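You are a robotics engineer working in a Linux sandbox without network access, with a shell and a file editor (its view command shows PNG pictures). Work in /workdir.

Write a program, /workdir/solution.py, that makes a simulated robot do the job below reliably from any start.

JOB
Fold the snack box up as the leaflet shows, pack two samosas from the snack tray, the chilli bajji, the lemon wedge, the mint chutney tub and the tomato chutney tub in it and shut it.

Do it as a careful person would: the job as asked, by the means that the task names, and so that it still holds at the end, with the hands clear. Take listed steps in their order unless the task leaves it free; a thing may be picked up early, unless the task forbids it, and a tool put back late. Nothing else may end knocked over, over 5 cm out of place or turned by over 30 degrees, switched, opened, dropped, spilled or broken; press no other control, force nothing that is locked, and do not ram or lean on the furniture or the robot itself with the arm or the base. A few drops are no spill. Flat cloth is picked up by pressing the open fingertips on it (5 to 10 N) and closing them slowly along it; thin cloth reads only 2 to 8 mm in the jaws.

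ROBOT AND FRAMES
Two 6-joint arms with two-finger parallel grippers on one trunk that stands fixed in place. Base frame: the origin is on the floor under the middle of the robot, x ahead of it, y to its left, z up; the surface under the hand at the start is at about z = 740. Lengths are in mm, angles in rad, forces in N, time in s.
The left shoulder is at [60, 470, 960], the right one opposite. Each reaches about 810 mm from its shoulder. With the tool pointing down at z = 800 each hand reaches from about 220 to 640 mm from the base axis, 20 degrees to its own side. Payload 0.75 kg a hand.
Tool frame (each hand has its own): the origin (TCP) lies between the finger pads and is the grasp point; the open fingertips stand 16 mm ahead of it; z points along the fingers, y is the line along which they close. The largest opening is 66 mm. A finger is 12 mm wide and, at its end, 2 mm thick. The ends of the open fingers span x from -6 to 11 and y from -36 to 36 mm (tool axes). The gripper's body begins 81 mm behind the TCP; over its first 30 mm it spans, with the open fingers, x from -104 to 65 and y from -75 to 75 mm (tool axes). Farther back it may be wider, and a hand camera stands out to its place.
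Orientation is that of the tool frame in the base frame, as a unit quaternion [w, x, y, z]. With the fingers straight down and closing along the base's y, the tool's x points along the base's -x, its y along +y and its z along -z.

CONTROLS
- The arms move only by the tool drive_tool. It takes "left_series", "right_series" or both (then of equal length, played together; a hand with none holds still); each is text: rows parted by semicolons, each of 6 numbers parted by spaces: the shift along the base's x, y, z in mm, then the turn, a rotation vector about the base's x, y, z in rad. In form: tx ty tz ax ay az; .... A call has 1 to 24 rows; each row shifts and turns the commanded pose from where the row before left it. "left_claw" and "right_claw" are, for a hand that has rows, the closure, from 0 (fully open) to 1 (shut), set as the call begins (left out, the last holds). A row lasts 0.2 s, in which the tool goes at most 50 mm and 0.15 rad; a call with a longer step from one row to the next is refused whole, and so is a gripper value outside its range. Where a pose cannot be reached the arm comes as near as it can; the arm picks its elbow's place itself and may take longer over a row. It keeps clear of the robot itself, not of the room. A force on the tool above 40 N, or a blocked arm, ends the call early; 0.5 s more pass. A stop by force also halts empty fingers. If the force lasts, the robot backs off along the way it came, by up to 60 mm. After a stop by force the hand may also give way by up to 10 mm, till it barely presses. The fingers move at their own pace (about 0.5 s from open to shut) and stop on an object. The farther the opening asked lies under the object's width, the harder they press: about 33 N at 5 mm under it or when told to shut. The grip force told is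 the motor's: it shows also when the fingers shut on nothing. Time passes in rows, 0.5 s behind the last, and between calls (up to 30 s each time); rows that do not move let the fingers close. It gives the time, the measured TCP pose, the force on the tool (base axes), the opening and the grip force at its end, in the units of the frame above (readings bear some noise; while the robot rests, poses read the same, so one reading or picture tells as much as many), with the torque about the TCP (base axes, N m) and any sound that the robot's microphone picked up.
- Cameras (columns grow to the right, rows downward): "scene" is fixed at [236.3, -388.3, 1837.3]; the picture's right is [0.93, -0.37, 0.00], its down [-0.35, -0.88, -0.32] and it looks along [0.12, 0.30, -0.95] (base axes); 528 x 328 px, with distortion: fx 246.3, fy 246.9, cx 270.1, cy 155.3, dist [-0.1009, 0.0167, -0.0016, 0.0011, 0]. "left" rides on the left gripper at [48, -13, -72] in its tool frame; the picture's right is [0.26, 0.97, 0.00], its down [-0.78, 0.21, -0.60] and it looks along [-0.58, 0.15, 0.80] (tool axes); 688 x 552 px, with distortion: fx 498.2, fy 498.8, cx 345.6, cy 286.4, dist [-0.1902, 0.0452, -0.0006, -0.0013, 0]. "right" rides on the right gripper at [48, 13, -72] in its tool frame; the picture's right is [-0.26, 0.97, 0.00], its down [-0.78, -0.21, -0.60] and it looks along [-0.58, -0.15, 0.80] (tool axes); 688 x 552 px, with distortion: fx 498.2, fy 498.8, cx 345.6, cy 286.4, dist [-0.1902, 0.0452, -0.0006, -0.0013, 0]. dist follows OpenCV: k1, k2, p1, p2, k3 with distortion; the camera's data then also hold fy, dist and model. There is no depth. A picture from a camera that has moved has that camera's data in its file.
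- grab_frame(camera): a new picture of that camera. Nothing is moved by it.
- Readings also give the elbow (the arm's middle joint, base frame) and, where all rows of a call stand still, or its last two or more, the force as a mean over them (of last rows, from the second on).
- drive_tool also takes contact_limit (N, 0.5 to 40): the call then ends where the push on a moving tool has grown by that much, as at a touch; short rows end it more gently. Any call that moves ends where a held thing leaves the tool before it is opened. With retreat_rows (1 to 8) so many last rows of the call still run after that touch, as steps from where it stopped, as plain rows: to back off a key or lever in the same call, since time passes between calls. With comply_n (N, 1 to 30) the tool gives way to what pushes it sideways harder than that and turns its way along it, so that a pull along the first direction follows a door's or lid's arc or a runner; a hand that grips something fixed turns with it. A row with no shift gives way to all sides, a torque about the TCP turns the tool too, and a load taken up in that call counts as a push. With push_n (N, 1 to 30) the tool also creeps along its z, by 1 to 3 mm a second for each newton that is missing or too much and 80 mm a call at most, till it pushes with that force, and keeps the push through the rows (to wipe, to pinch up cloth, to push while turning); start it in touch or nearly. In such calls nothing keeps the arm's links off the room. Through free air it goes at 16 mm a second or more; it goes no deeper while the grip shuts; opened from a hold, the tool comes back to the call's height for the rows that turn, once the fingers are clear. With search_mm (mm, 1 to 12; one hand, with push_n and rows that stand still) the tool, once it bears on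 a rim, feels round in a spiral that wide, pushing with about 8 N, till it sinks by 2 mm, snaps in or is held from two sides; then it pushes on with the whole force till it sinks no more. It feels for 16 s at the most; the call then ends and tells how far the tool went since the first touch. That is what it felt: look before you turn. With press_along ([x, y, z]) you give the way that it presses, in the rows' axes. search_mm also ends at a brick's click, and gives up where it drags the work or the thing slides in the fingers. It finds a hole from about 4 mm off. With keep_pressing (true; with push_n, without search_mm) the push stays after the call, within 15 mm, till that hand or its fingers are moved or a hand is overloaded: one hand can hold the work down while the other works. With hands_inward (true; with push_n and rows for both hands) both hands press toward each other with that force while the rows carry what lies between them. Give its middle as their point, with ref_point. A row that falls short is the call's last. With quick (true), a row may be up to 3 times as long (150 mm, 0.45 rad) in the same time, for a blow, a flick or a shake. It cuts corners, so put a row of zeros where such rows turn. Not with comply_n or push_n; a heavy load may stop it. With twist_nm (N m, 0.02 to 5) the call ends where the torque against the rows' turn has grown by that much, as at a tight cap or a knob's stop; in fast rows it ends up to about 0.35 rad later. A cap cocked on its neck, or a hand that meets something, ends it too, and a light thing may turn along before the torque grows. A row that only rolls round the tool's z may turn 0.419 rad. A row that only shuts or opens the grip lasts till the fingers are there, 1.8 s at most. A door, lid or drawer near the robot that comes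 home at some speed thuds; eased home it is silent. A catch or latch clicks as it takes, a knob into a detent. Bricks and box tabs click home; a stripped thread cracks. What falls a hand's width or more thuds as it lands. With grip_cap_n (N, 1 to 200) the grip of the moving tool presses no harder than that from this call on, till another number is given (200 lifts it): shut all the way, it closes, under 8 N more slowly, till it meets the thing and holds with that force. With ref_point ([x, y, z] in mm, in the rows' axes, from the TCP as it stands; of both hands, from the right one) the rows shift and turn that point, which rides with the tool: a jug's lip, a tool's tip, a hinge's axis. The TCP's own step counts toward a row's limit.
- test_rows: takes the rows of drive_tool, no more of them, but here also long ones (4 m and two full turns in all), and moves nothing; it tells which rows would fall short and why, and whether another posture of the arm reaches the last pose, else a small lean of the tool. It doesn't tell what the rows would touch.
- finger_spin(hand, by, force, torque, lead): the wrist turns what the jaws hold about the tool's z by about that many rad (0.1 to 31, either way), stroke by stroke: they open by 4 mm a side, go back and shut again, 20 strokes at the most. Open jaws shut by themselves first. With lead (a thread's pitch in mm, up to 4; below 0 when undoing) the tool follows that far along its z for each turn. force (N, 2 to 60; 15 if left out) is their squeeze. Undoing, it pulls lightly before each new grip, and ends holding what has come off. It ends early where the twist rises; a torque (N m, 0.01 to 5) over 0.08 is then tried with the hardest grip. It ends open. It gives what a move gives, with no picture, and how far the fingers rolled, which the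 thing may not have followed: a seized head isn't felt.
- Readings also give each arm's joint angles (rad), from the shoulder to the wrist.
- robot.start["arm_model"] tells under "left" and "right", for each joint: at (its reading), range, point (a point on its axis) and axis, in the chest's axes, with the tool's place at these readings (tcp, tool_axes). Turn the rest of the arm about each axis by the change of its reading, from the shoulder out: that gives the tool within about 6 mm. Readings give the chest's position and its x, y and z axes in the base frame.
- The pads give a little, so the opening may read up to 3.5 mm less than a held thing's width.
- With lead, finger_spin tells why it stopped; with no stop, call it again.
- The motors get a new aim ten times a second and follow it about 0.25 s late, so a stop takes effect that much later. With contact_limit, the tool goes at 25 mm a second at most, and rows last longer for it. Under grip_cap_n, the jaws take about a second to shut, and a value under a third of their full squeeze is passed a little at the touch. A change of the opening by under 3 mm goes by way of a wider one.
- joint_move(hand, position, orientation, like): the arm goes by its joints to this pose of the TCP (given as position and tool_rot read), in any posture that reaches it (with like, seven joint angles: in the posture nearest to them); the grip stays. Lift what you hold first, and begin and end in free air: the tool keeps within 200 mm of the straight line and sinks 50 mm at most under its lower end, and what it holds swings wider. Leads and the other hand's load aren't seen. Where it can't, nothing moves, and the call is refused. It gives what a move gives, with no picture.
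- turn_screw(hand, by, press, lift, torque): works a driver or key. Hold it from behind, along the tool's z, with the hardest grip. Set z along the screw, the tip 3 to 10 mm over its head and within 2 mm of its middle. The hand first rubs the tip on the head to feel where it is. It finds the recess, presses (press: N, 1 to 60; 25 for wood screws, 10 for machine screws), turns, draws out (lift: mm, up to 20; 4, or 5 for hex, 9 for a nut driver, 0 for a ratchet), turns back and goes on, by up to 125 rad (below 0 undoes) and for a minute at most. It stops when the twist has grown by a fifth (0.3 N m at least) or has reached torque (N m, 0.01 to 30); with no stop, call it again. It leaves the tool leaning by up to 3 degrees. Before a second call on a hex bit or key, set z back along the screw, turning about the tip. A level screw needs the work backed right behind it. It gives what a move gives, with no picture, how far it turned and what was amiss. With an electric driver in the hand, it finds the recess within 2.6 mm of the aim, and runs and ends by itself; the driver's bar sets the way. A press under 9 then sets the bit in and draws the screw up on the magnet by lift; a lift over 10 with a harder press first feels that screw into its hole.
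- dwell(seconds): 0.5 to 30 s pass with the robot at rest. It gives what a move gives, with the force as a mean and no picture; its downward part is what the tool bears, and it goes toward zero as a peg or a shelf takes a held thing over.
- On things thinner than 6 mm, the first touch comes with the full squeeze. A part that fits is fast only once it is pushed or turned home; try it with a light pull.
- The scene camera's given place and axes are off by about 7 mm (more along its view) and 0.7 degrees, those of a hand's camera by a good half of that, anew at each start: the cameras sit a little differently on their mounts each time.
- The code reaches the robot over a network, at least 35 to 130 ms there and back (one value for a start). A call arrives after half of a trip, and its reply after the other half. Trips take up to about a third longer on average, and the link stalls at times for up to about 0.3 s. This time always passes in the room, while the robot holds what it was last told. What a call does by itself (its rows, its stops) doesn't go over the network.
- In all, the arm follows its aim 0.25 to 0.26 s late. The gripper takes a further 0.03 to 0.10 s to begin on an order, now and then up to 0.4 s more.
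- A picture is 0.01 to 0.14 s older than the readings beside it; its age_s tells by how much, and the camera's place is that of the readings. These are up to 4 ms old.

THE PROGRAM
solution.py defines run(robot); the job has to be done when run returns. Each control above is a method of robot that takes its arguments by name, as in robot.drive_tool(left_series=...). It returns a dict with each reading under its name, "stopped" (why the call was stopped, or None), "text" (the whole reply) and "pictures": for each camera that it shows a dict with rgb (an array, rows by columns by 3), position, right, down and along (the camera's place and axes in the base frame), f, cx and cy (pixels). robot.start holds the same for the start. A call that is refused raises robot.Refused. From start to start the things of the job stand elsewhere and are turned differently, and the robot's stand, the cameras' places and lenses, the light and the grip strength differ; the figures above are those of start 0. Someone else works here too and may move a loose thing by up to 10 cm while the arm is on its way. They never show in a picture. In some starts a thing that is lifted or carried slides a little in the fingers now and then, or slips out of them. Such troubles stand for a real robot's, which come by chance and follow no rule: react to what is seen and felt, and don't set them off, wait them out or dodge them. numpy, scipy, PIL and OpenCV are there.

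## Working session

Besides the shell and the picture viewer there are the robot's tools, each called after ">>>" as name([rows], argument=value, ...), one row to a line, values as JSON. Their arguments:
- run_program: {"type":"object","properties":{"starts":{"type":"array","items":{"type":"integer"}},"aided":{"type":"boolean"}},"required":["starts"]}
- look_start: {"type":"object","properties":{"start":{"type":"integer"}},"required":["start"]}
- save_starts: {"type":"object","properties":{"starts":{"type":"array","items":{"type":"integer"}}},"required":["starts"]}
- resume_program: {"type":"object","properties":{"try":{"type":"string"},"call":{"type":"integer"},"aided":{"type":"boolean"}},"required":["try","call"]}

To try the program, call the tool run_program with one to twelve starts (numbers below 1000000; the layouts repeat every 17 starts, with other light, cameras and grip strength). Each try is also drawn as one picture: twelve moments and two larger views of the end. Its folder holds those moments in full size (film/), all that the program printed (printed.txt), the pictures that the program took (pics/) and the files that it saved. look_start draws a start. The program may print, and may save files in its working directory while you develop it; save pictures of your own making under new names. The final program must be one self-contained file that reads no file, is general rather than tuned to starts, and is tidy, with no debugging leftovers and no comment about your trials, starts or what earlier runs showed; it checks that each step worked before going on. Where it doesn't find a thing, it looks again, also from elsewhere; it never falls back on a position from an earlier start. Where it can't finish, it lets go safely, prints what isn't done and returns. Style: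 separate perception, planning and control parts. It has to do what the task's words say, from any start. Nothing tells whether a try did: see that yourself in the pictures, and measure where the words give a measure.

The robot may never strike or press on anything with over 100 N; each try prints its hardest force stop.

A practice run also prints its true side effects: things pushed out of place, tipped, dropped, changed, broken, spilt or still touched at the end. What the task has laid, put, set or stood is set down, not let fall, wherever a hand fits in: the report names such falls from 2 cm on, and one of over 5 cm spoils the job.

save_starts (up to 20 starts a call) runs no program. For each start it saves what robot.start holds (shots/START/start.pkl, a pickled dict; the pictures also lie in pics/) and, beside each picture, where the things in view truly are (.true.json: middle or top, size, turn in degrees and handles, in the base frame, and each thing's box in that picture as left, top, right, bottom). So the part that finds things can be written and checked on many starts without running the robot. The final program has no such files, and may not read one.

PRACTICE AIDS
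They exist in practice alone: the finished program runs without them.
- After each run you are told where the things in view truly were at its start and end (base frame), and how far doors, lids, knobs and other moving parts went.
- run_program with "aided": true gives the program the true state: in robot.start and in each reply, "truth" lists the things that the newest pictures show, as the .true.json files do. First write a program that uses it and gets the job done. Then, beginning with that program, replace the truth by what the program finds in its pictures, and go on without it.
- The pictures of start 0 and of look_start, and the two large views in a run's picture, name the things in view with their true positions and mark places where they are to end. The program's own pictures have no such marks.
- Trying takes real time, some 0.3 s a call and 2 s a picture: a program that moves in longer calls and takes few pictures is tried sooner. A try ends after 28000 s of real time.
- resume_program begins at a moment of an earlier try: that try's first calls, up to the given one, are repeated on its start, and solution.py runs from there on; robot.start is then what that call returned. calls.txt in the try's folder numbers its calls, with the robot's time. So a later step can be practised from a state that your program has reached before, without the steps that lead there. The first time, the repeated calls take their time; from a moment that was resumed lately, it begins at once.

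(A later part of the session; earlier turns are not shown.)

```bash
cd /workdir; cat src/c_control.py src/d_planning.py
```

```text
# ======================================================================================
# Control
# ======================================================================================

STIFFNESS = vec(76, 265, 227, 33, 60, 10.4)          # of the joints, N m per rad
SAG = rad([0, 0.168, 0.205, 0.8, 0.765, 0])         # per N m of the arm's weight
PLAY = rad([0.29, 0.093, 0.4, 0.1, 0.05, 0.2])      # how far a joint trails its aim by friction
PLAY_UNDER_LOAD = rad([0, 0.092, 0, 0, 0, 0])       # and how that grows, per N m
ROW_TIME, MOST_ROWS = 0.2, 24


def joint_loads(hand, q, push):
    """Torques on the joints from the arm's weight, and from exerting push at the fingertips."""
    T, points, axes = arm_chain(hand, q)
    top, elbow, wrist = points[1:4]
    masses = [(0.79, top + (elbow - top) * 0.62, 2), (0.32, elbow + (wrist - elbow) * 0.35, 3),
              (0.41, elbow + (wrist - elbow) * 0.83, 4), (0.715, wrist + T[:3, 2] * 99, 6)]
    weight = np.zeros(6)
    for mass, centre, joints in masses:
        weight[:joints] -= 9.81e-3 * mass * np.cross(axes, centre - points)[:joints, 2]
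    return weight, -(np.cross(apply(T, TIP) - points, push) * axes).sum(1) / 1000


class Arm:
    """Leads one soft arm along true poses, making up for its joints' sag, friction and errors."""

    def __init__(self, rig, hand):
        self.rig, self.world, self.hand = rig, rig.world, hand
        self.read(rig.robot.start)
        self.start_afresh()

    def start_afresh(self):
        """At the start and after a stop, the motors' aim is about where the arm stands."""
        self.goal = self.q.copy()                   # where the joints should be
        self.aim = forward(self.hand, self.q)       # what the motors were last told
        self.push = np.zeros(3)                     # force that the fingertips should exert
        self.trend = np.zeros(6)                    # the way each joint last went
        self.trust = 0                              # how often the aim has been checked

    def read(self, reply):
        hand = self.hand
        w, x, y, z = reply[hand + "_tool_rot"]
        angles = np.delete(np.array(reply[hand + "_joint angles"], float), 2)
        T = frame(Rotation.from_quat([x, y, z, w]).as_matrix(), reply[hand + "_position"])
        q = joints_for(hand, T)
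        self.q = angles if q is None or abs(q - angles).max() > 0.2 else q
        self.opening = float(reply[hand + "_gripper_width"])
        self.squeeze = float(reply[hand + "_grip_force"])

    def pose(self):
        return self.world.tool(self.hand, self.q)

    def target(self):
        return self.world.tool(self.hand, self.goal)

    def tip(self):
        return apply(self.pose(), TIP)

    def lag(self):
        """How far the fingertips are from where they should be."""
        return apply(self.target(), TIP) - self.tip()

    def exerted(self):
        """The force that the fingertips exert, reckoned from how far the joints trail."""
        J = np.array([joint_loads(self.hand, self.q, e)[1] / STIFFNESS for e in np.eye(3)]).T
        return self.push + np.linalg.lstsq(J, self.q - self.goal, rcond=None)[0]

    def through(self, stations, speed=200, push=None, claw=None):
        """A move through joint readings; push is a force, or one for each station."""
        pushes = np.broadcast_to(np.zeros(3) if push is None else push, (len(stations), 3))
        states, cost = [np.r_[self.goal, self.push]], [0.0]
        T = forward(self.hand, self.goal)
        for state in np.c_[np.array(stations), pushes]:
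            first = states[-1]
            for u in np.linspace(0, 1, int(abs(state - first)[:6].max() / 0.03) + 2)[1:]:
                states.append(first + (state - first) * u)
                change = states[-1] - states[-2]
                before, T = T, forward(self.hand, states[-1][:6])
                shift, turn = step_between(before, T)
                cost.append(cost[-1] + 1e-6 + max(
                    np.linalg.norm(shift) / (speed * ROW_TIME),
                    np.linalg.norm(turn) / min(0.12, 0.03 + speed * 0.0008),
                    abs(change[:6]).max() / 0.16, np.linalg.norm(change[6:]) / 3.0))
        return Move(self, np.array(states), np.array(cost), claw, speed > 45)

    def along(self, poses, speed=50, push=None, claw=None):
        """A move through true poses in straight lines."""
        stations, pushes = [], []
        wanted = np.broadcast_to(np.zeros(3) if push is None else push, (len(poses), 3))
        before, first = self.target(), self.push
        for T, last in zip(poses, wanted):
            shift, turn = step_between(before, T)
            count = int(max(np.linalg.norm(shift) / 12, np.linalg.norm(turn) / 0.08)) + 1
            for u in np.linspace(0, 1, count + 1)[1:]:
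                stations.append(self.world.readings_for(self.hand, blend(before, T, u)))
                pushes.append(first + (last - first) * u)
            before, first = T, last
        if any(q is None for q in stations):
            raise Trouble("a pose is out of the %s arm's reach" % self.hand)
        return self.through(stations, speed, np.array(pushes), claw)

    def row(self, q, push):
        """The row that brings the joints to q with this push."""
        weight, load = joint_loads(self.hand, q, push)
        before = joint_loads(self.hand, self.goal, self.push)[1]
        play = PLAY + PLAY_UNDER_LOAD * abs(weight + load)
        change = q - self.goal - (load - before) / STIFFNESS
        self.trend = np.clip(self.trend + change / (0.1 * play), -1, 1)
        aim = forward(self.hand, q - SAG * weight - load / STIFFNESS + self.trend * play)
        row = np.concatenate(step_between(self.aim, aim))
        self.aim, self.goal, self.push = aim, q, push
        return " ".join("%.5f" % v for v in row)

    def follow(self, poses, speed=50, push=None, claw=None, **options):
        return self.rig.play(self.along(poses, speed, push, claw), **options)

    def grip(self, opening, **options):
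        return self.rig.play(self.through([self.goal], push=self.push, claw=opening), **options)

    def learn(self):
        """In free air, whatever keeps the tool off its goal is an error in the aim on record."""
        gain = max(1 / (1 + self.trust), 0.4)
        shift, turn = step_between(forward(self.hand, self.goal), forward(self.hand, self.q))
        self.aim = frame(rot(gain * turn) @ self.aim[:3, :3], self.aim[:3, 3] + gain * shift)
        self.goal = self.goal + gain * (self.q - self.goal)
        self.trust += 1

    def settle(self, T, within=1.0, tries=3):
        """Bring the tool to a pose in free air."""
        for _ in range(tries):
            self.learn()
            if np.linalg.norm(self.tip() - apply(T, TIP)) < within:
                break
            self.follow([T], 40)

    def look(self):
        picture = self.rig.robot.grab_frame(camera=self.hand)["pictures"][self.hand]
        q = joints_for(self.hand, given_camera_pose(picture) @ inverse(nominal_mount(self.hand)))
        return View(self.hand, picture, self.q if q is None else q, self.opening)


class Move:
    """Joint goals and pushes of one arm, with the number of rows that each may be reached in."""

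    def __init__(self, arm, states, cost, claw, brisk):
        self.arm, self.states, self.cost, self.claw, self.brisk = arm, states, cost, claw, brisk

    def row(self, share):
        state = np.array([np.interp(share * self.cost[-1], self.cost, c) for c in self.states.T])
        return self.arm.row(state[:6], state[6:])

    def rest(self):
        """What is left of the move from where the arm stands."""
        left = self.states[abs(self.states[:, :6] - self.arm.q).max(1).argmin():]
        return self.arm.through(left[:, :6], 45, left[:, 6:], self.claw)


class Rig:
    """Both arms."""

    def __init__(self, robot, world):
        self.robot, self.world = robot, world
        self.arms = {hand: Arm(self, hand) for hand in HANDS}
        self.clicks = 0                 # how many have been heard

    def note(self, reply):
        for arm in self.arms.values():
            arm.read(reply)
        self.clicks += sum(line.count("click") for line in reply["text"].split("\n") if "heard" in line)

    def wait(self, seconds):
        self.note(self.robot.dwell(seconds=seconds))

    def play(self, *moves, carrying=False, **options):
        """Play moves together; brisk ones begin and end softly.

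        Card that slides out of the jaws ends nothing, unless the hand is carrying it.
        """
        count = int(np.ceil(max(move.cost[-1] for move in moves)))
        marks = np.arange(1.0, count + 1)
        if count > 1 and any(move.brisk for move in moves):
            marks = np.r_[0.35, marks[:-1], count - vec(0.45, 0.15, 0)]
        for move in moves:
            if move.claw is not None:
                options[move.arm.hand + "_claw"] = float(np.clip(1 - move.claw / OPEN, 0, 1))
        for chunk in np.array_split(marks / count, -(-len(marks) // MOST_ROWS)):
            series = {move.arm.hand + "_series": ";".join(move.row(share) for share in chunk)
                      for move in moves}
            reply = self.robot.drive_tool(**series, **options)
            self.note(reply)
            if reply["stopped"] or "short by" in reply["text"]:
                for move in moves:
                    move.arm.start_afresh()
                if "left the tool" in reply["text"] and not carrying:
                    return self.play(*(move.rest() for move in moves), carrying=True, **options)
                raise Trouble("an arm was held up (%s)" % (reply["stopped"] or "out of reach"))


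# ======================================================================================
# Planning
# ======================================================================================

TAPER = rad(5.6)                # the fingers' inner faces recede from the tips by this angle


def _panel_cloud(outline):
    rim = [np.linspace(a, b, int(np.linalg.norm(b - a) / 7) + 2)[:-1]
           for a, b in zip(outline, np.roll(outline, -1, 0))]
    low, high = outline.min(0), outline.max(0)
    grid = np.mgrid[low[0] + 7:high[0]:14, low[1] + 7:high[1]:14].reshape(2, -1).T
    flat = np.vstack(rim + [grid[inside_polygon(grid, outline)]])
    return np.c_[flat, np.full(len(flat), CARD / 2)]


PANEL_CLOUDS = {name: _panel_cloud(panel.outline) for name, panel in PANELS.items()}


def box_cloud(frames):
    return np.vstack([apply(T, PANEL_CLOUDS[name]) for name, T in frames.items()])


def tray_cloud(T):
    rim = _panel_cloud(block((-0.5, 0.5), (-0.5, 0.5), [0])[[0, 1, 3, 2], :2] * TRAY[:2])[:, :2]
    rim = rim[(abs(rim) > TRAY[:2] / 2 - 1).any(1)]
    return apply(T, np.c_[rim, np.full(len(rim), TRAY[2])])


def leaflet_cloud(T):
    x, y = np.meshgrid(np.linspace(0, LEAFLET[0], 15), np.linspace(-0.5, 0.5, 15) * LEAFLET[1])
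    z = LEAFLET[2] * (1 - abs(2 * x / LEAFLET[0] - 1))
    return apply(T, np.stack([x, y, z], -1).reshape(-1, 3))


def hand_cloud(T, opening):
    jaw = [piece + [0, opening / 2, 0] for piece in (FINGER, CARRIAGE)]
    pieces = jaw + [piece * [1, -1, 1] for piece in jaw] + PALM
    return apply(T, np.vstack([(piece[:, None] + piece[None])[np.triu_indices(len(piece))] / 2
                               for piece in pieces]))


def hands_cloud(poses, opening):
    return np.vstack([hand_cloud(T, opening) for T in poses])


def leaning(heading, lean=0.0, roll=0.0):
    """Tool axes with the fingers leaning from straight down toward a heading."""
    return rot_z(heading) @ rot_y(np.pi - lean) @ rot_z(roll)


def placed(point, R, own=TIP):
    """The pose that puts a point of the tool at a point in the room."""
    return frame(R, point - R @ own)


def drawn_back(T, distance):
    return shifted(T, -distance * T[:3, 2])


def crease_frame(frames, name, along=0.0):
    """A frame on a panel's crease: x along it, y out along the panel, z the way it folds."""
    panel = PANELS[name]
    return frames[name] @ frame(np.array([panel.axis, panel.out, EZ]).T,
                                panel.pivot + panel.axis * along)


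def width_of(name, along):
    """How far a panel reaches from a point on its crease."""
    panel = PANELS[name]
    out = np.arange(0.1, 200, 0.2)
    line = panel.pivot + panel.axis * along + out[:, None] * panel.out
    return out[inside_polygon(line[:, :2], panel.outline)].max()


def kept_angle(deepest):
    """The angle that a crease springs back to after a fold this deep was held a while."""
    return max(0.0, min(deepest - rad(17), 0.63 * deepest - rad(5)))


def crease_moment(angle, kept):
    """The moment, in N mm, that a long crease takes on the way up from where it rests."""
    most = np.interp(angle, rad([17, 36, 60, 90]), [520, 380, 240, 170])
    return most * np.clip((angle - kept) / (rad(17) + 0.55 * kept), 0, 1)


class Bite:
    """A way to have a flap between the jaws.

    The leading finger's tip bears on the flap near its crease and the trailing finger on its
    free edge, so that turning the hand bends the crease without pushing the box away.
    """

    def __init__(self, name, along, lead, slant, flip, gap=8.0, sway=np.eye(3)):
        self.name, self.along, self.lead, self.slant, self.flip = name, along, lead, slant, flip
        self.sway = sway                # a small lean of the hand that a pinch at the tips allows
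        self.width, self.gap = width_of(name, along), gap
        self.opening = ((self.width - gap) * np.sin(lead - TAPER) + CARD * np.cos(lead))

    def crease(self, frames):
        return crease_frame(frames, self.name, self.along)

    def axes(self, lead, slant=None):
        across = vec(0, -np.sin(lead), np.cos(lead))
        return (rot(across * (self.slant if slant is None else slant))
                @ oriented(-vec(0, np.cos(lead), np.sin(lead)), across * self.flip))

    def trailing_tip(self, opening):
        return TIP - [0, self.flip * opening / 2, 0]

    def holding(self, frames, opening=None, clear=0.0):
        """The pose with the flap in the jaws; if they are wider, the trailing finger stays."""
        R = self.axes(self.lead)
        tip = vec(0, self.gap, CARD / 2) - self.flip * R[:, 1] * (self.opening + clear)
        return self.crease(frames) @ placed(tip, R, self.trailing_tip(opening or self.opening))

    def pinching(self, frames):
        """The pose with the flap between the shut jaws."""
        crease = self.crease(frames)
        return placed(apply(crease, [0, self.gap, 0]), self.sway @ crease[:3, :3] @ self.axes(0.0))

    def pushing(self, frames, lead, overlap, clear=0.0):
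        """The pose in which the open jaws' trailing finger bears on the flap from outside."""
        slope = max(0.0, lead - TAPER)
        R = self.axes(lead)
        tip = vec(0, self.width - overlap * np.cos(slope), -CARD / 2 - overlap * np.sin(slope))
        return self.crease(frames) @ placed(tip - self.flip * R[:, 1] * clear, R,
                                            self.trailing_tip(OPEN))


def closest(cloud, points):
    return cKDTree(cloud).query(points)[0].min(initial=np.inf)


def best(choices, room, enough, what):
    """Of (cost, choice) pairs, the choice that has most room, up to enough, for its cost."""
    top, chosen = 0.0, None
    for cost, choice in sorted(choices, key=lambda pair: pair[0]):
        if enough / (1 + cost) <= top:
            break
        score = min(room(choice), enough) / (1 + cost)
        if score > top:
            top, chosen = score, choice
            note = score * (1 + cost), cost  # trace
    if chosen is None:
        raise Trouble("found no way to " + what)
    trace("best", what, "room %.0f cost %.2f" % note)
    return chosen


class Planner:
    """Judges poses and finds ways between them."""

    def __init__(self, rig):
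        self.rig, self.world = rig, rig.world
        self.leaflet = self.tray = None
        self.things = []                            # the food and the tubs

    def fixtures(self, but=()):
        """Points on all that stands on the table besides the box."""
        clouds = [thing.cloud() for thing in self.things if thing not in but]
        clouds += [] if self.leaflet is None else [leaflet_cloud(self.leaflet)]
        clouds += [] if self.tray is None else [tray_cloud(self.tray)]
        return np.vstack([NOTHING] + clouds)

    def standing_card(self, above=10.0):
        card = box_cloud(self.world.frames())
        return card[card[:, 2] > TABLE_Z + above]

    def other_arm(self, hand):
        arm = self.rig.arms[OTHER[hand]]
        _, joints, _ = arm_chain(arm.hand, arm.goal)
        forearm = np.linspace(joints[2], joints[3], 8)[:, None] + 35 * np.vstack([np.eye(3), -np.eye(3)])
        return np.vstack([hand_cloud(arm.target(), arm.opening), forearm.reshape(-1, 3)])

    def everything(self, hand, but=()):
        return np.vstack([box_cloud(self.world.frames()), self.fixtures(but), self.other_arm(hand)])

    def box_way(self, *values):
        """A vector given in the box's axes."""
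        return self.world.box()[:3, :3] @ values

    def room(self, hand, poses, opening, avoid=NOTHING, touch=NOTHING):
        """The least room, in mm, along these poses: to the joints' limits and to things.

        The whole hand has to keep off the points in avoid, all but the fingers off those in touch.
        """
        least, before = 60.0, None
        for T in poses:
            q = self.world.readings_for(hand, T)
            if q is None or (before is not None and abs(q - before).max() > 1.6):
                return -100.0
            before = q
            least = min(least, 120 * np.minimum(q - Q_LOW, Q_HIGH - q).min(),
                        2 * body_clearance(forward(hand, q), opening),
                        apply(T, np.vstack(PALM))[:, 2].min() - TABLE_Z)
            if least < -10:
                break
            least = min(least, *hand_distances(T, opening, avoid), 2 * hand_distances(T, opening, touch)[1])
        return least

    # ---- ways through free air -------------------------------------------------------

    def _raised(self, hand, T, height):
        inward = unit((shoulder(hand) - T[:3, 3]) * [1, 1, 0])
        for share in (0, 0.4, 0.8, 1.3):
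            q = self.world.readings_for(hand, shifted(T, height * (EZ + share * inward)))
            if q is not None and (q > Q_LOW).all() and (q < Q_HIGH).all():
                return q
        return None

    def _exits(self, hand, T):
        """Ways out from a pose, back along the fingers and up: their lengths and stations."""
        yield 0, []
        for back, height in ((0, 50), (0, 110), (70, 0), (0, 180), (70, 130), (0, 260)):
            stations = [self._raised(hand, drawn_back(T, back), h) for h in sorted({0, height})
                        if h or back]
            if all(q is not None for q in stations):
                yield back + height, stations

    def route(self, arm, T, opening):
        """Joint stations that take the hand to a pose through free air."""
        hand, points = arm.hand, self.everything(arm.hand)
        end = self.world.readings_for(hand, T)
        if end is None:
            raise Trouble("a pose is out of the %s arm's reach" % hand)

        def clearance(q):
            pose = self.world.tool(hand, q)
            return min(min(*hand_distances(pose, w, points),
                           apply(pose, hand_corners(w))[:, 2].min() - TABLE_Z,
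                           3 * body_clearance(forward(hand, q), w)) for w in {arm.opening, opening})

        def spare(stations, to_beat):
            path = np.vstack([np.linspace(a, b, int(abs(b - a).max() / 0.06) + 2)[1:]
                              for a, b in zip([arm.goal] + stations, stations)])
            off = [abs(path - q).max(1) * 60 + gap - 2 for q, gap in ends]
            least = np.inf
            for q, a, b in zip(path, *off):
                least = min(least, clearance(q) - min(20, a, b))
                if least < to_beat:
                    break
            return least

        ends = [(q, clearance(q)) for q in (arm.goal, end)]
        top = (-np.inf, None)
        for (_, out), (_, back) in sorted(product(self._exits(hand, arm.target()), self._exits(hand, T)),
                                          key=lambda pair: pair[0][0] + pair[1][0]):
            stations = out + back[::-1] + [end]
            top = max(top, (spare(stations, top[0]), stations), key=lambda pair: pair[0])
            if top[0] >= 0:
                break
        if top[0] < -14:
            raise Trouble("found no free way for the %s hand" % hand)
        return top[1]

    # ---- looking and holding ---------------------------------------------------------

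    def view(self, hand, point, bearing, height):
        """A pose, fingers about down, from which the camera sees a point toward a bearing."""
        mount, points = self.world.mount(hand), self.everything(hand)

        def choices():
            for turn, lean, higher in product(rad([0, 15, -15, 30, -30, 50, -50]),
                                              rad([0, 15, -15, 30]), (0, 60)):
                R = leaning(bearing + turn + SIDE[hand] * 0.26, lean)
                sight = R @ mount[:3, :3] @ unit([0, -0.15, 1])
                eye = point + sight * (height + higher) / sight[2]
                yield abs(turn) + abs(lean) + higher / 100, placed(eye, R, mount[:3, 3])

        return best(choices(), lambda T: self.room(hand, [T], OPEN, points) - 10, 15, "look at the work")

    def press(self, hand, spots, avoid=NOTHING, move=np.eye(4), height=CARD):
        """A pose with the shut fingers on one of some spots of the card, which may then move."""
        avoid = np.vstack([avoid, self.fixtures(), self.standing_card(height + 7), self.other_arm(hand)])

        def choices():
            for rank, spot in enumerate(spots):
                point = apply(self.world.box(), np.r_[spot, height + 1])
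                for turn, lean, roll in product(rad([0, 25, -25, 45, -45]), rad([15, 23, 31, 39]),
                                                rad(range(-135, 181, 45))):
                    yield (0.13 * rank + 0.45 * lean + 0.045 * abs(roll) + 0.02 * abs(turn),
                           placed(point, leaning(bearing_of(hand, point) + turn, lean, roll)))

        return best(choices(), lambda T: self.room(hand, [T, move @ T], 0, avoid) - 4, 20,
                    "hold the box down")

    def wall_pinch(self, hand, places, depth, avoid=NOTHING, move=np.eye(4)):
        """Poses that pinch the near wall at one of some places: as it stands, and held upright."""
        sign, card = self.near(), box_cloud(self.world.frames())
        stances = self.world.frames(), self.world.frames(**{side_wall(sign): rad(92)})
        avoid = np.vstack([avoid, self.fixtures(), self.other_arm(hand)])

        def choices():
            for (rank, x), slant, flip in product(enumerate(places), rad([0, 20, -20, 30, -30, 40, -40]), (1, -1)):
                bite = Bite(side_wall(sign), x * sign, 0.0, slant, flip, depth)
                yield 0.12 * rank + 0.4 * slant ** 2, [bite.pinching(frames) for frames in stances]

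        return best(choices(), lambda Ts: self.room(hand, [drawn_back(Ts[0], 45), *Ts, move @ Ts[1]], 20, avoid, card),
                    26, "take hold of the box")

    def near(self):
        """The sign of the box's side that faces the robot."""
        return 1 if self.world.box()[1, 0] > 0 else -1
```

```bash
cd /workdir; cat src/f_packing.py; cat dev/lib.py; cat dev/last.sh dev/sh.py
```

```text
# Where each thing goes on the box's floor: x, y, and the direction in which the jaws close.
SLOTS_IN_BOX = [(SAMOSA, 45, -34, 90), (SAMOSA, 45, 34, 90), (BAJJI, -5, -32, 0), (LEMON, -5, 50, 0),
                (MINT, -56, -35, 90), (TOMATO, -56, 35, 90)]
FLOOR_LOW, FLOOR_HIGH = vec(-88, -87), vec(78, 87)      # what the ears, wings and flap leave free


class Grasp:
    """A hand's pose on a thing, and the frame on the thing's foot whose y the jaws close along."""

    def __init__(self, thing, turn, lean, tilt, flip):
        kind = thing.kind
        self.thing, self.opening = thing, min(OPEN, kind.width + 16)
        self.foot = thing.pose @ frame(rot_z(turn)) @ frame(p=kind.grip * [1, 1, 0])
        T = self.foot @ placed(kind.grip * EZ, rot(EX * tilt) @ rot_y(lean) @ oriented(-EZ, flip * EY))
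        tips = FINGER[:4] + [0, self.opening / 2, 0]
        lowest = apply(T, np.vstack([tips, tips * [1, -1, 1]]))[:, 2].min()
        self.pose = drawn_back(T, (lowest - self.foot[2, 3] - kind.low) / T[2, 2])

    def eyeing(self):
        """A pose on the way down from which the camera sees the thing between the fingers."""
        return self.pose @ frame(p=(40, 0, -110))

    def move_to(self, foot):
        return foot @ inverse(self.foot)


class PackPlanner(FoldPlanner):
    """How to pick things up, carry them and set them down."""

    def on_free_table(self, point):
        behind, aside, _ = apply(inverse(self.leaflet), point)
        return 190 < point[0] < 900 and abs(point[1]) < 750 and (behind < 0 or abs(aside) > LEAFLET[1] / 2)

    def floor_margin(self, cloud):
        flat = apply(inverse(self.world.box()), cloud)[:, :2]
        return np.minimum(flat - FLOOR_LOW, FLOOR_HIGH - flat).min()

    def in_box(self, thing):
        return self.floor_margin(thing.cloud()) > -6

    def slots(self, x, y, closing):
        """Places on the box's floor, with costs that grow away from the one meant."""
        steps = (0, 5, -5, 12, -12, 25, -25, 50, -50, 90, -90)
        for dx, dy, turn, half in product(steps, steps, (0, 20, -20, 45, -45, 90), (0, 180)):
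            if abs(x + dx) < 70 and abs(y + dy) < 70:
                yield (np.hypot(dx, dy) / 20 + abs(turn) / 25,
                       self.world.box() @ frame(rot_z(rad(closing - 90 + turn + half)), (x + dx, y + dy, CARD)))

    def places_aside(self, thing, needed):
        """Places on the table near a thing, well off some points and the lane behind the box."""
        lane = np.mgrid[290:480:20, -440:0:20, :1].reshape(3, -1).T
        taken = cKDTree(np.vstack([needed, lane, self.fixtures([thing])])[:, :2])
        for dx, dy in product(range(-240, 241, 30), repeat=2):
            x, y = thing.place()[:2] + [dx, dy]
            if 320 < x < 560 and abs(y) < 580 and taken.query([x, y])[0] > 60:
                yield from ((np.hypot(dx, dy) / 100, on_table(x, y, turn)) for turn in rad(range(0, 360, 60)))

    def _grasps(self, thing, like):
        ways = thing.kind.ways
        turns = np.arange(ways) * 2 * np.pi / ways if ways == 3 else [0.0] if ways else rad(range(0, 180, 30))
        for turn, lean, tilt, flip in product(turns, rad([0, 12, -12, 22, -22, 30, -30, 38, -38, 44, -44]),
                                              rad([0, 8, -8, 20, -20]), (1, -1)):
            grasp = Grasp(thing, turn, lean, tilt, flip)
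            change = 0 if like is None else min(0.4, np.linalg.norm(step_between(like, grasp.pose)[1]))
            yield lean ** 2 * 2 + abs(tilt) * 6 + change, grasp

    def choose_grasp(self, hand, thing, places, like=None):
        """A grasp with room for the fingers, and the place (of some) to set the thing down with it."""
        avoid, own = np.vstack([self.fixtures([thing]), self.standing_card()]), thing.cloud()
        tree, grasps = cKDTree(avoid), list(self._grasps(thing, like))

        def room_for_thing(grasp, foot):
            cloud = apply(grasp.move_to(foot), own)
            least = self.floor_margin(cloud) + 4 if foot[2, 3] > TABLE_Z + 1 else 60
            return least if least <= 0 else min(least, tree.query(cloud)[0].min())

        @cache
        def room_to_take(grasp):
            return 3 + self.room(hand, [grasp.eyeing(), drawn_back(grasp.pose, 30), grasp.pose,
                                        shifted(grasp.pose, 70 * EZ)], grasp.opening, avoid, own)

        def room(choice):
            grasp, (foot, least) = choice
            if room_to_take(grasp) <= 0:
                return 0
            T = grasp.move_to(foot) @ grasp.pose
            return min(least, room_to_take(grasp), 1 + self.room(
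                hand, [T, shifted(T, 65 * EZ), drawn_back(T, 60)], thing.kind.width + 10, avoid))

        free = [(cost, (foot, room_for_thing(grasps[0][1], foot))) for cost, foot in places]
        free = sorted((one for one in free if one[1][1] > 2), key=lambda one: one[0])[:200]
        grasp, (foot, _) = best(((a + b, (grasp, place)) for a, grasp in grasps for b, place in free), room, 7,
                                "move the " + thing.name)
        return grasp, foot

    def carry_path(self, hand, grasp, foot):
        """Poses that take a held thing to a place, level and no higher than need be."""
        move = grasp.move_to(foot)
        start, end = grasp.pose[:3, 3], (move @ grasp.pose)[:3, 3]
        avoid = self.everything(hand, [grasp.thing])
        tree, held = cKDTree(avoid), apply(inverse(grasp.pose), grasp.thing.cloud())
        across, length = np.cross(EZ, unit((end - start) * [1, 1, 0])), np.linalg.norm(end - start)

        def path(height, rise, aside, turn):
            return [frame(rot_z(turn * u) @ grasp.pose[:3, :3],
                          start + (end - start) * u + across * aside * np.sin(np.pi * u)
                          + min(height, 45 + rise * length * u, 72 + 0.9 * length * (1 - u)) * EZ)
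                    for u in np.linspace(0, 1, 21)]

        def room(poses):
            if min(T[0, 3] for T in poses) < min(280, start[0], end[0]) - 1:
                return 0
            least = min(tree.query(apply(T, held))[0].min() for T in poses) - 8
            return least if least <= 0 else min(least, self.room(hand, poses, grasp.thing.kind.width, avoid))

        turns = yaw_of(move) - vec(0, 2 * np.pi * np.sign(yaw_of(move)))
        return best(((height / 70 + abs(aside) / 150 + abs(turn) / 3, path(height, rise, aside, turn))
                     for height, rise, aside, turn in
                     product((45, 78, 110, 160, 220), (10, 1), (0, 80, -80, 150, -150), turns)),
                    room, 12, "carry the " + grasp.thing.name)
import glob,pickle,json,sys,os,time,traceback
for _f in sorted(glob.glob('/workdir/src/[a-z]_*.py')): exec(compile(open(_f).read(),_f,'exec'))
np.set_printoptions(precision=1,suppress=True,linewidth=200)
def overlay(view,sg=None,things=(),world=None):
    im=(255*(view.rgb/255.)**0.7).astype(np.uint8).copy(); e=sg and sg.edges
    if e is not None:
        for p,a,c,cl in zip(e['uv'],sg.agree,e['on_card'],e['clear']):
            if cl: cv2.circle(im,tuple(np.round(p*16).astype(int)),24 if view.camera!='scene' else 6,((0,255,255) if a else (255,0,255)) if c else ((0,200,0) if a else (255,0,0)),-1,cv2.LINE_AA,4)
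    for t in things:
        uv=view.lens.pixels(apply(inverse(world.camera(view))@t.pose,t.kind.points)).astype(np.int32); cv2.polylines(im,[cv2.convexHull(uv)],True,(0,0,255),1,cv2.LINE_AA); cv2.putText(im,t.name[:3],tuple(uv.mean(0).astype(int)),0,.5,(0,0,255),1)
    return im
def sheet(ims,cols,path='/workdir/v/a.png',scale=1):
    ims=[cv2.resize(i,None,fx=scale,fy=scale,interpolation=cv2.INTER_AREA) if scale!=1 else i for i in ims]
    H=max(i.shape[0] for i in ims);W=max(i.shape[1] for i in ims); S=np.zeros((H*-(-len(ims)//cols),W*cols,3),np.uint8)
    for k,i in enumerate(ims): S[k//cols*H:k//cols*H+i.shape[0],k%cols*W:k%cols*W+i.shape[1]]=i
    cv2.imwrite(path,S[:,:,::-1])
SHORT=lambda n:n.replace('snack box ','').replace('right ','R').replace('left ','L').replace(' wall','').replace(' ','').replace('front','f').replace('back','b').replace('lidw','w').replace('lidf','f').replace('walltop','top')
class Proxy:
    "logs calls; keeps the newest truth"
    def __init__(s,robot,n=0): s.r=robot; s.start=robot.start; s.Refused=robot.Refused; s.n=n; s.truth={}; s.f=open('dbg.txt','w'); s.last=robot.start; s.take(robot.start); s.t0=time.time()
    def take(s,r):
        t=r.get('truth'); t=t['things'] if isinstance(t,dict) else (t or []); s.fresh=[]
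        for k in t:
            n=k['name']; n=n+'2' if n in s.fresh else n
            s.truth[n]=k; s.fresh.append(n)
    def __getattr__(s,m):
        if m.startswith('__'): raise AttributeError(m)
        def f(**kw):
            r=getattr(s.r,m)(**kw); s.n+=1; s.take(r)
            if 't' in r: s.last=r
            for l in r['text'].split('\n'):
                if l and not l.startswith(('left_','right_','t:','chest','taken')) and 'allow' not in l: s.log('   !',l[:150])
            return r
        return f
    def log(s,*a): print('[%d]'%s.n,*a,file=s.f,flush=True)
    def state(s,job):
        "truth of the creases that changed since last told"
        told=s.__dict__.setdefault('told',{}); out=[]
        for n in s.fresh:
            if 'now' in s.truth[n] and abs(s.truth[n]['now']-told.get(n,0))>1.2: told[n]=s.truth[n]['now']; out.append('%s=%.0f'%(SHORT(n),told[n]))
        b=s.truth.get('snack box')
        if b and 'snack box' in s.fresh and b.get('tilt'): out.append('tilt %s'%b['tilt'])
        return ' '.join(out)
def truebox(px):
    b=px.truth['snack box']; return on_table(*b['centre'][:2],rad(b['yaw']-90))
def save(name,im): cv2.imwrite(name+'.jpg',im[:,:,::-1],[cv2.IMWRITE_JPEG_QUALITY,80])
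def setup(job,px,snaps=True):
    global trace
    said={}
    def trace(tag,o=None,*more):
        w=job.world; name='%03d'%px.n
        if tag=='look':
            sg=more[0]; save(name,overlay(o,sg)); d=''
            if 'snack box' in px.fresh:
                if not hasattr(job,'offset') or px.n<17: job.offset=w.box()@inverse(truebox(px))
                E=inverse(job.offset@truebox(px))@w.box(); d='err %.1f %.1f %.1f'%(*E[:2,3],np.degrees(yaw_of(E)))
            ch={n:a for n,a in w.angles().items() if abs(a-said.get(n,0))>.03}; said.update(ch)
            px.log(tag,o.camera[0],'%d/%d'%(sg._count(None,True),sg.sought()),'at %.0f %.0f %.0f'%(*w.x[:2],np.degrees(w.x[2])),d,' '.join('%s=%.0f'%(SHORT(n),np.degrees(a)) for n,a in ch.items()),'|',px.state(job))
        elif tag=='things':
            save(name,overlay(o,None,more[0],w)); px.log(tag,o.camera[0],', '.join('%s %.0f %.0f m%.1f%s'%(t.name[:3],*t.place()[:2],t.misfit,'' if t.whole==1 else '/%.1f'%t.whole) for t in more[0]))
        elif isinstance(o,Arm):
            Bi=inverse(w.box()); p=apply(Bi@o.pose(),TIP); px.log(tag,o.hand[0],p.round(0),'lag',(Bi[:3,:3]@o.lag()).round(1),'ex',(Bi[:3,:3]@o.exerted()).round(0),'w',o.opening,'sq %.0f'%o.squeeze)
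            if more and snaps: v=o.look(); save('%03d'%px.n,overlay(v)); px.log('snap |',px.state(job))
        else: px.log(tag,o,*more)
def jdump(name,job):
    extra={k:v for k,v in job.__dict__.items() if k not in('robot','world','rig','arms','plan','left','right')}
    pl=job.plan; pickle.dump((job.robot.n,job.world.__dict__,{h:{k:v for k,v in a.__dict__.items() if k not in('rig','world')} for h,a in job.arms.items()},extra,(pl.leaflet,pl.tray,[(t.name,t.pose) for t in pl.things],job.rig.clicks)),open(name+'.pkl','wb'))
def jload(path,robot):
    n,wd,ad,extra,(lf,tr,th,cl)=pickle.load(open(path,'rb')); px=Proxy(robot,n); w=World.__new__(World); w.__dict__=wd
    rig=Rig.__new__(Rig); rig.robot=px; rig.world=w; rig.arms={}; rig.clicks=cl
    for h in ad: a=rig.arms[h]=Arm.__new__(Arm); a.__dict__=dict(ad[h],rig=rig,world=w)
    job=Job.__new__(Job); job.robot=px; job.world=w; job.rig=rig; job.arms=rig.arms; job.left,job.right=rig.arms['left'],rig.arms['right']; job.plan=pl=PackPlanner(rig)
    pl.leaflet,pl.tray,pl.things=lf,tr,[Thing(*t) for t in th]; job.__dict__.update(extra)
    return job,px
def drive(robot,resume=None,last=99,snaps=True,tries=None,halt=False):
    "resume=(run number, step index): goes on with that step"
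    global TRIES
    if tries: TRIES=tries
    if resume: job,px=jload(glob.glob('/workdir/runs/%s*/s%02d.pkl'%resume)[0],robot)
    else: px=Proxy(robot); job=Job(px)
    setup(job,px,snaps); steps=job.steps()
    try:
        for i in range(resume[1] if resume else 0,min(last+1,len(steps))):
            jdump('s%02d'%i,job); px.log('==== STEP',i,steps[i][0],'wall %.0f cpu %.0f'%(time.time()-px.t0,time.process_time()))
            if halt: steps[i][1](); job.states=[{}]; continue
            t=job.attempt(steps[i][1])
            if t is not None: px.log('GAVE UP',t); return
        jdump('s%02d'%(i+1),job); job.stand_clear(); px.log('==== END wall %.0f cpu %.0f'%(time.time()-px.t0,time.process_time()))
    except Exception: px.log('CRASH',traceback.format_exc()[-700:])
def pic(path):
    p=json.load(open(path[:-4]+'.json')); p['rgb']=cv2.imread(path)[:,:,::-1].copy(); return p
def view_of(path,opening=66):
    p=pic(path); cam=os.path.basename(path)[:-4].split('_')[1]
    if cam=='scene': return View(cam,p)
    return View(cam,p,joints_for(cam,given_camera_pose(p)@inverse(nominal_mount(cam))),opening)
def things(k):
    out={}
    for cam in ('left','right','scene'):
        t=json.load(open('/workdir/shots/%d/pics/000_%s.true.json'%(k,cam)))['things']; seen=[]
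        for a in t:
            n=a['name']; n=n+'2' if n in seen else n; seen.append(n); out[n]=a
    return out
#!/bin/bash
# show the newest run's log
d=$(ls -d /workdir/runs/* | tail -1); echo $d; cut -c1-${2:-220} $d/dbg.txt | tail -${1:-60}; tail -5 $d/printed.txt
import sys,glob,cv2,numpy as np,os
# sh.py [run] cols scale names...
a=sys.argv[1:]
d=sorted(glob.glob('/workdir/runs/*'))[-1]
if not a[0].isdigit(): d=glob.glob('/workdir/runs/'+a.pop(0)[1:]+'*')[0]
cols=int(a[0]); sc=float(a[1]); ims=[]
for n in a[2:]:
    for f in sorted(glob.glob(d+'/'+n+('' if '.' in n else '.jpg'))):
        i=cv2.resize(cv2.imread(f),None,fx=sc,fy=sc,interpolation=cv2.INTER_AREA if sc<1 else cv2.INTER_CUBIC); cv2.putText(i,os.path.basename(f)[:-4],(4,16),0,.55,(0,255,255),1,cv2.LINE_AA); ims.append(i)
H=max(i.shape[0] for i in ims);W=max(i.shape[1] for i in ims); S=np.zeros((H*-(-len(ims)//cols),W*cols,3),np.uint8)
for k,i in enumerate(ims): S[k//cols*H:k//cols*H+i.shape[0],k%cols*W:k%cols*W+i.shape[1]]=i
cv2.imwrite('/workdir/v/a.png',S); print(S.shape)
```

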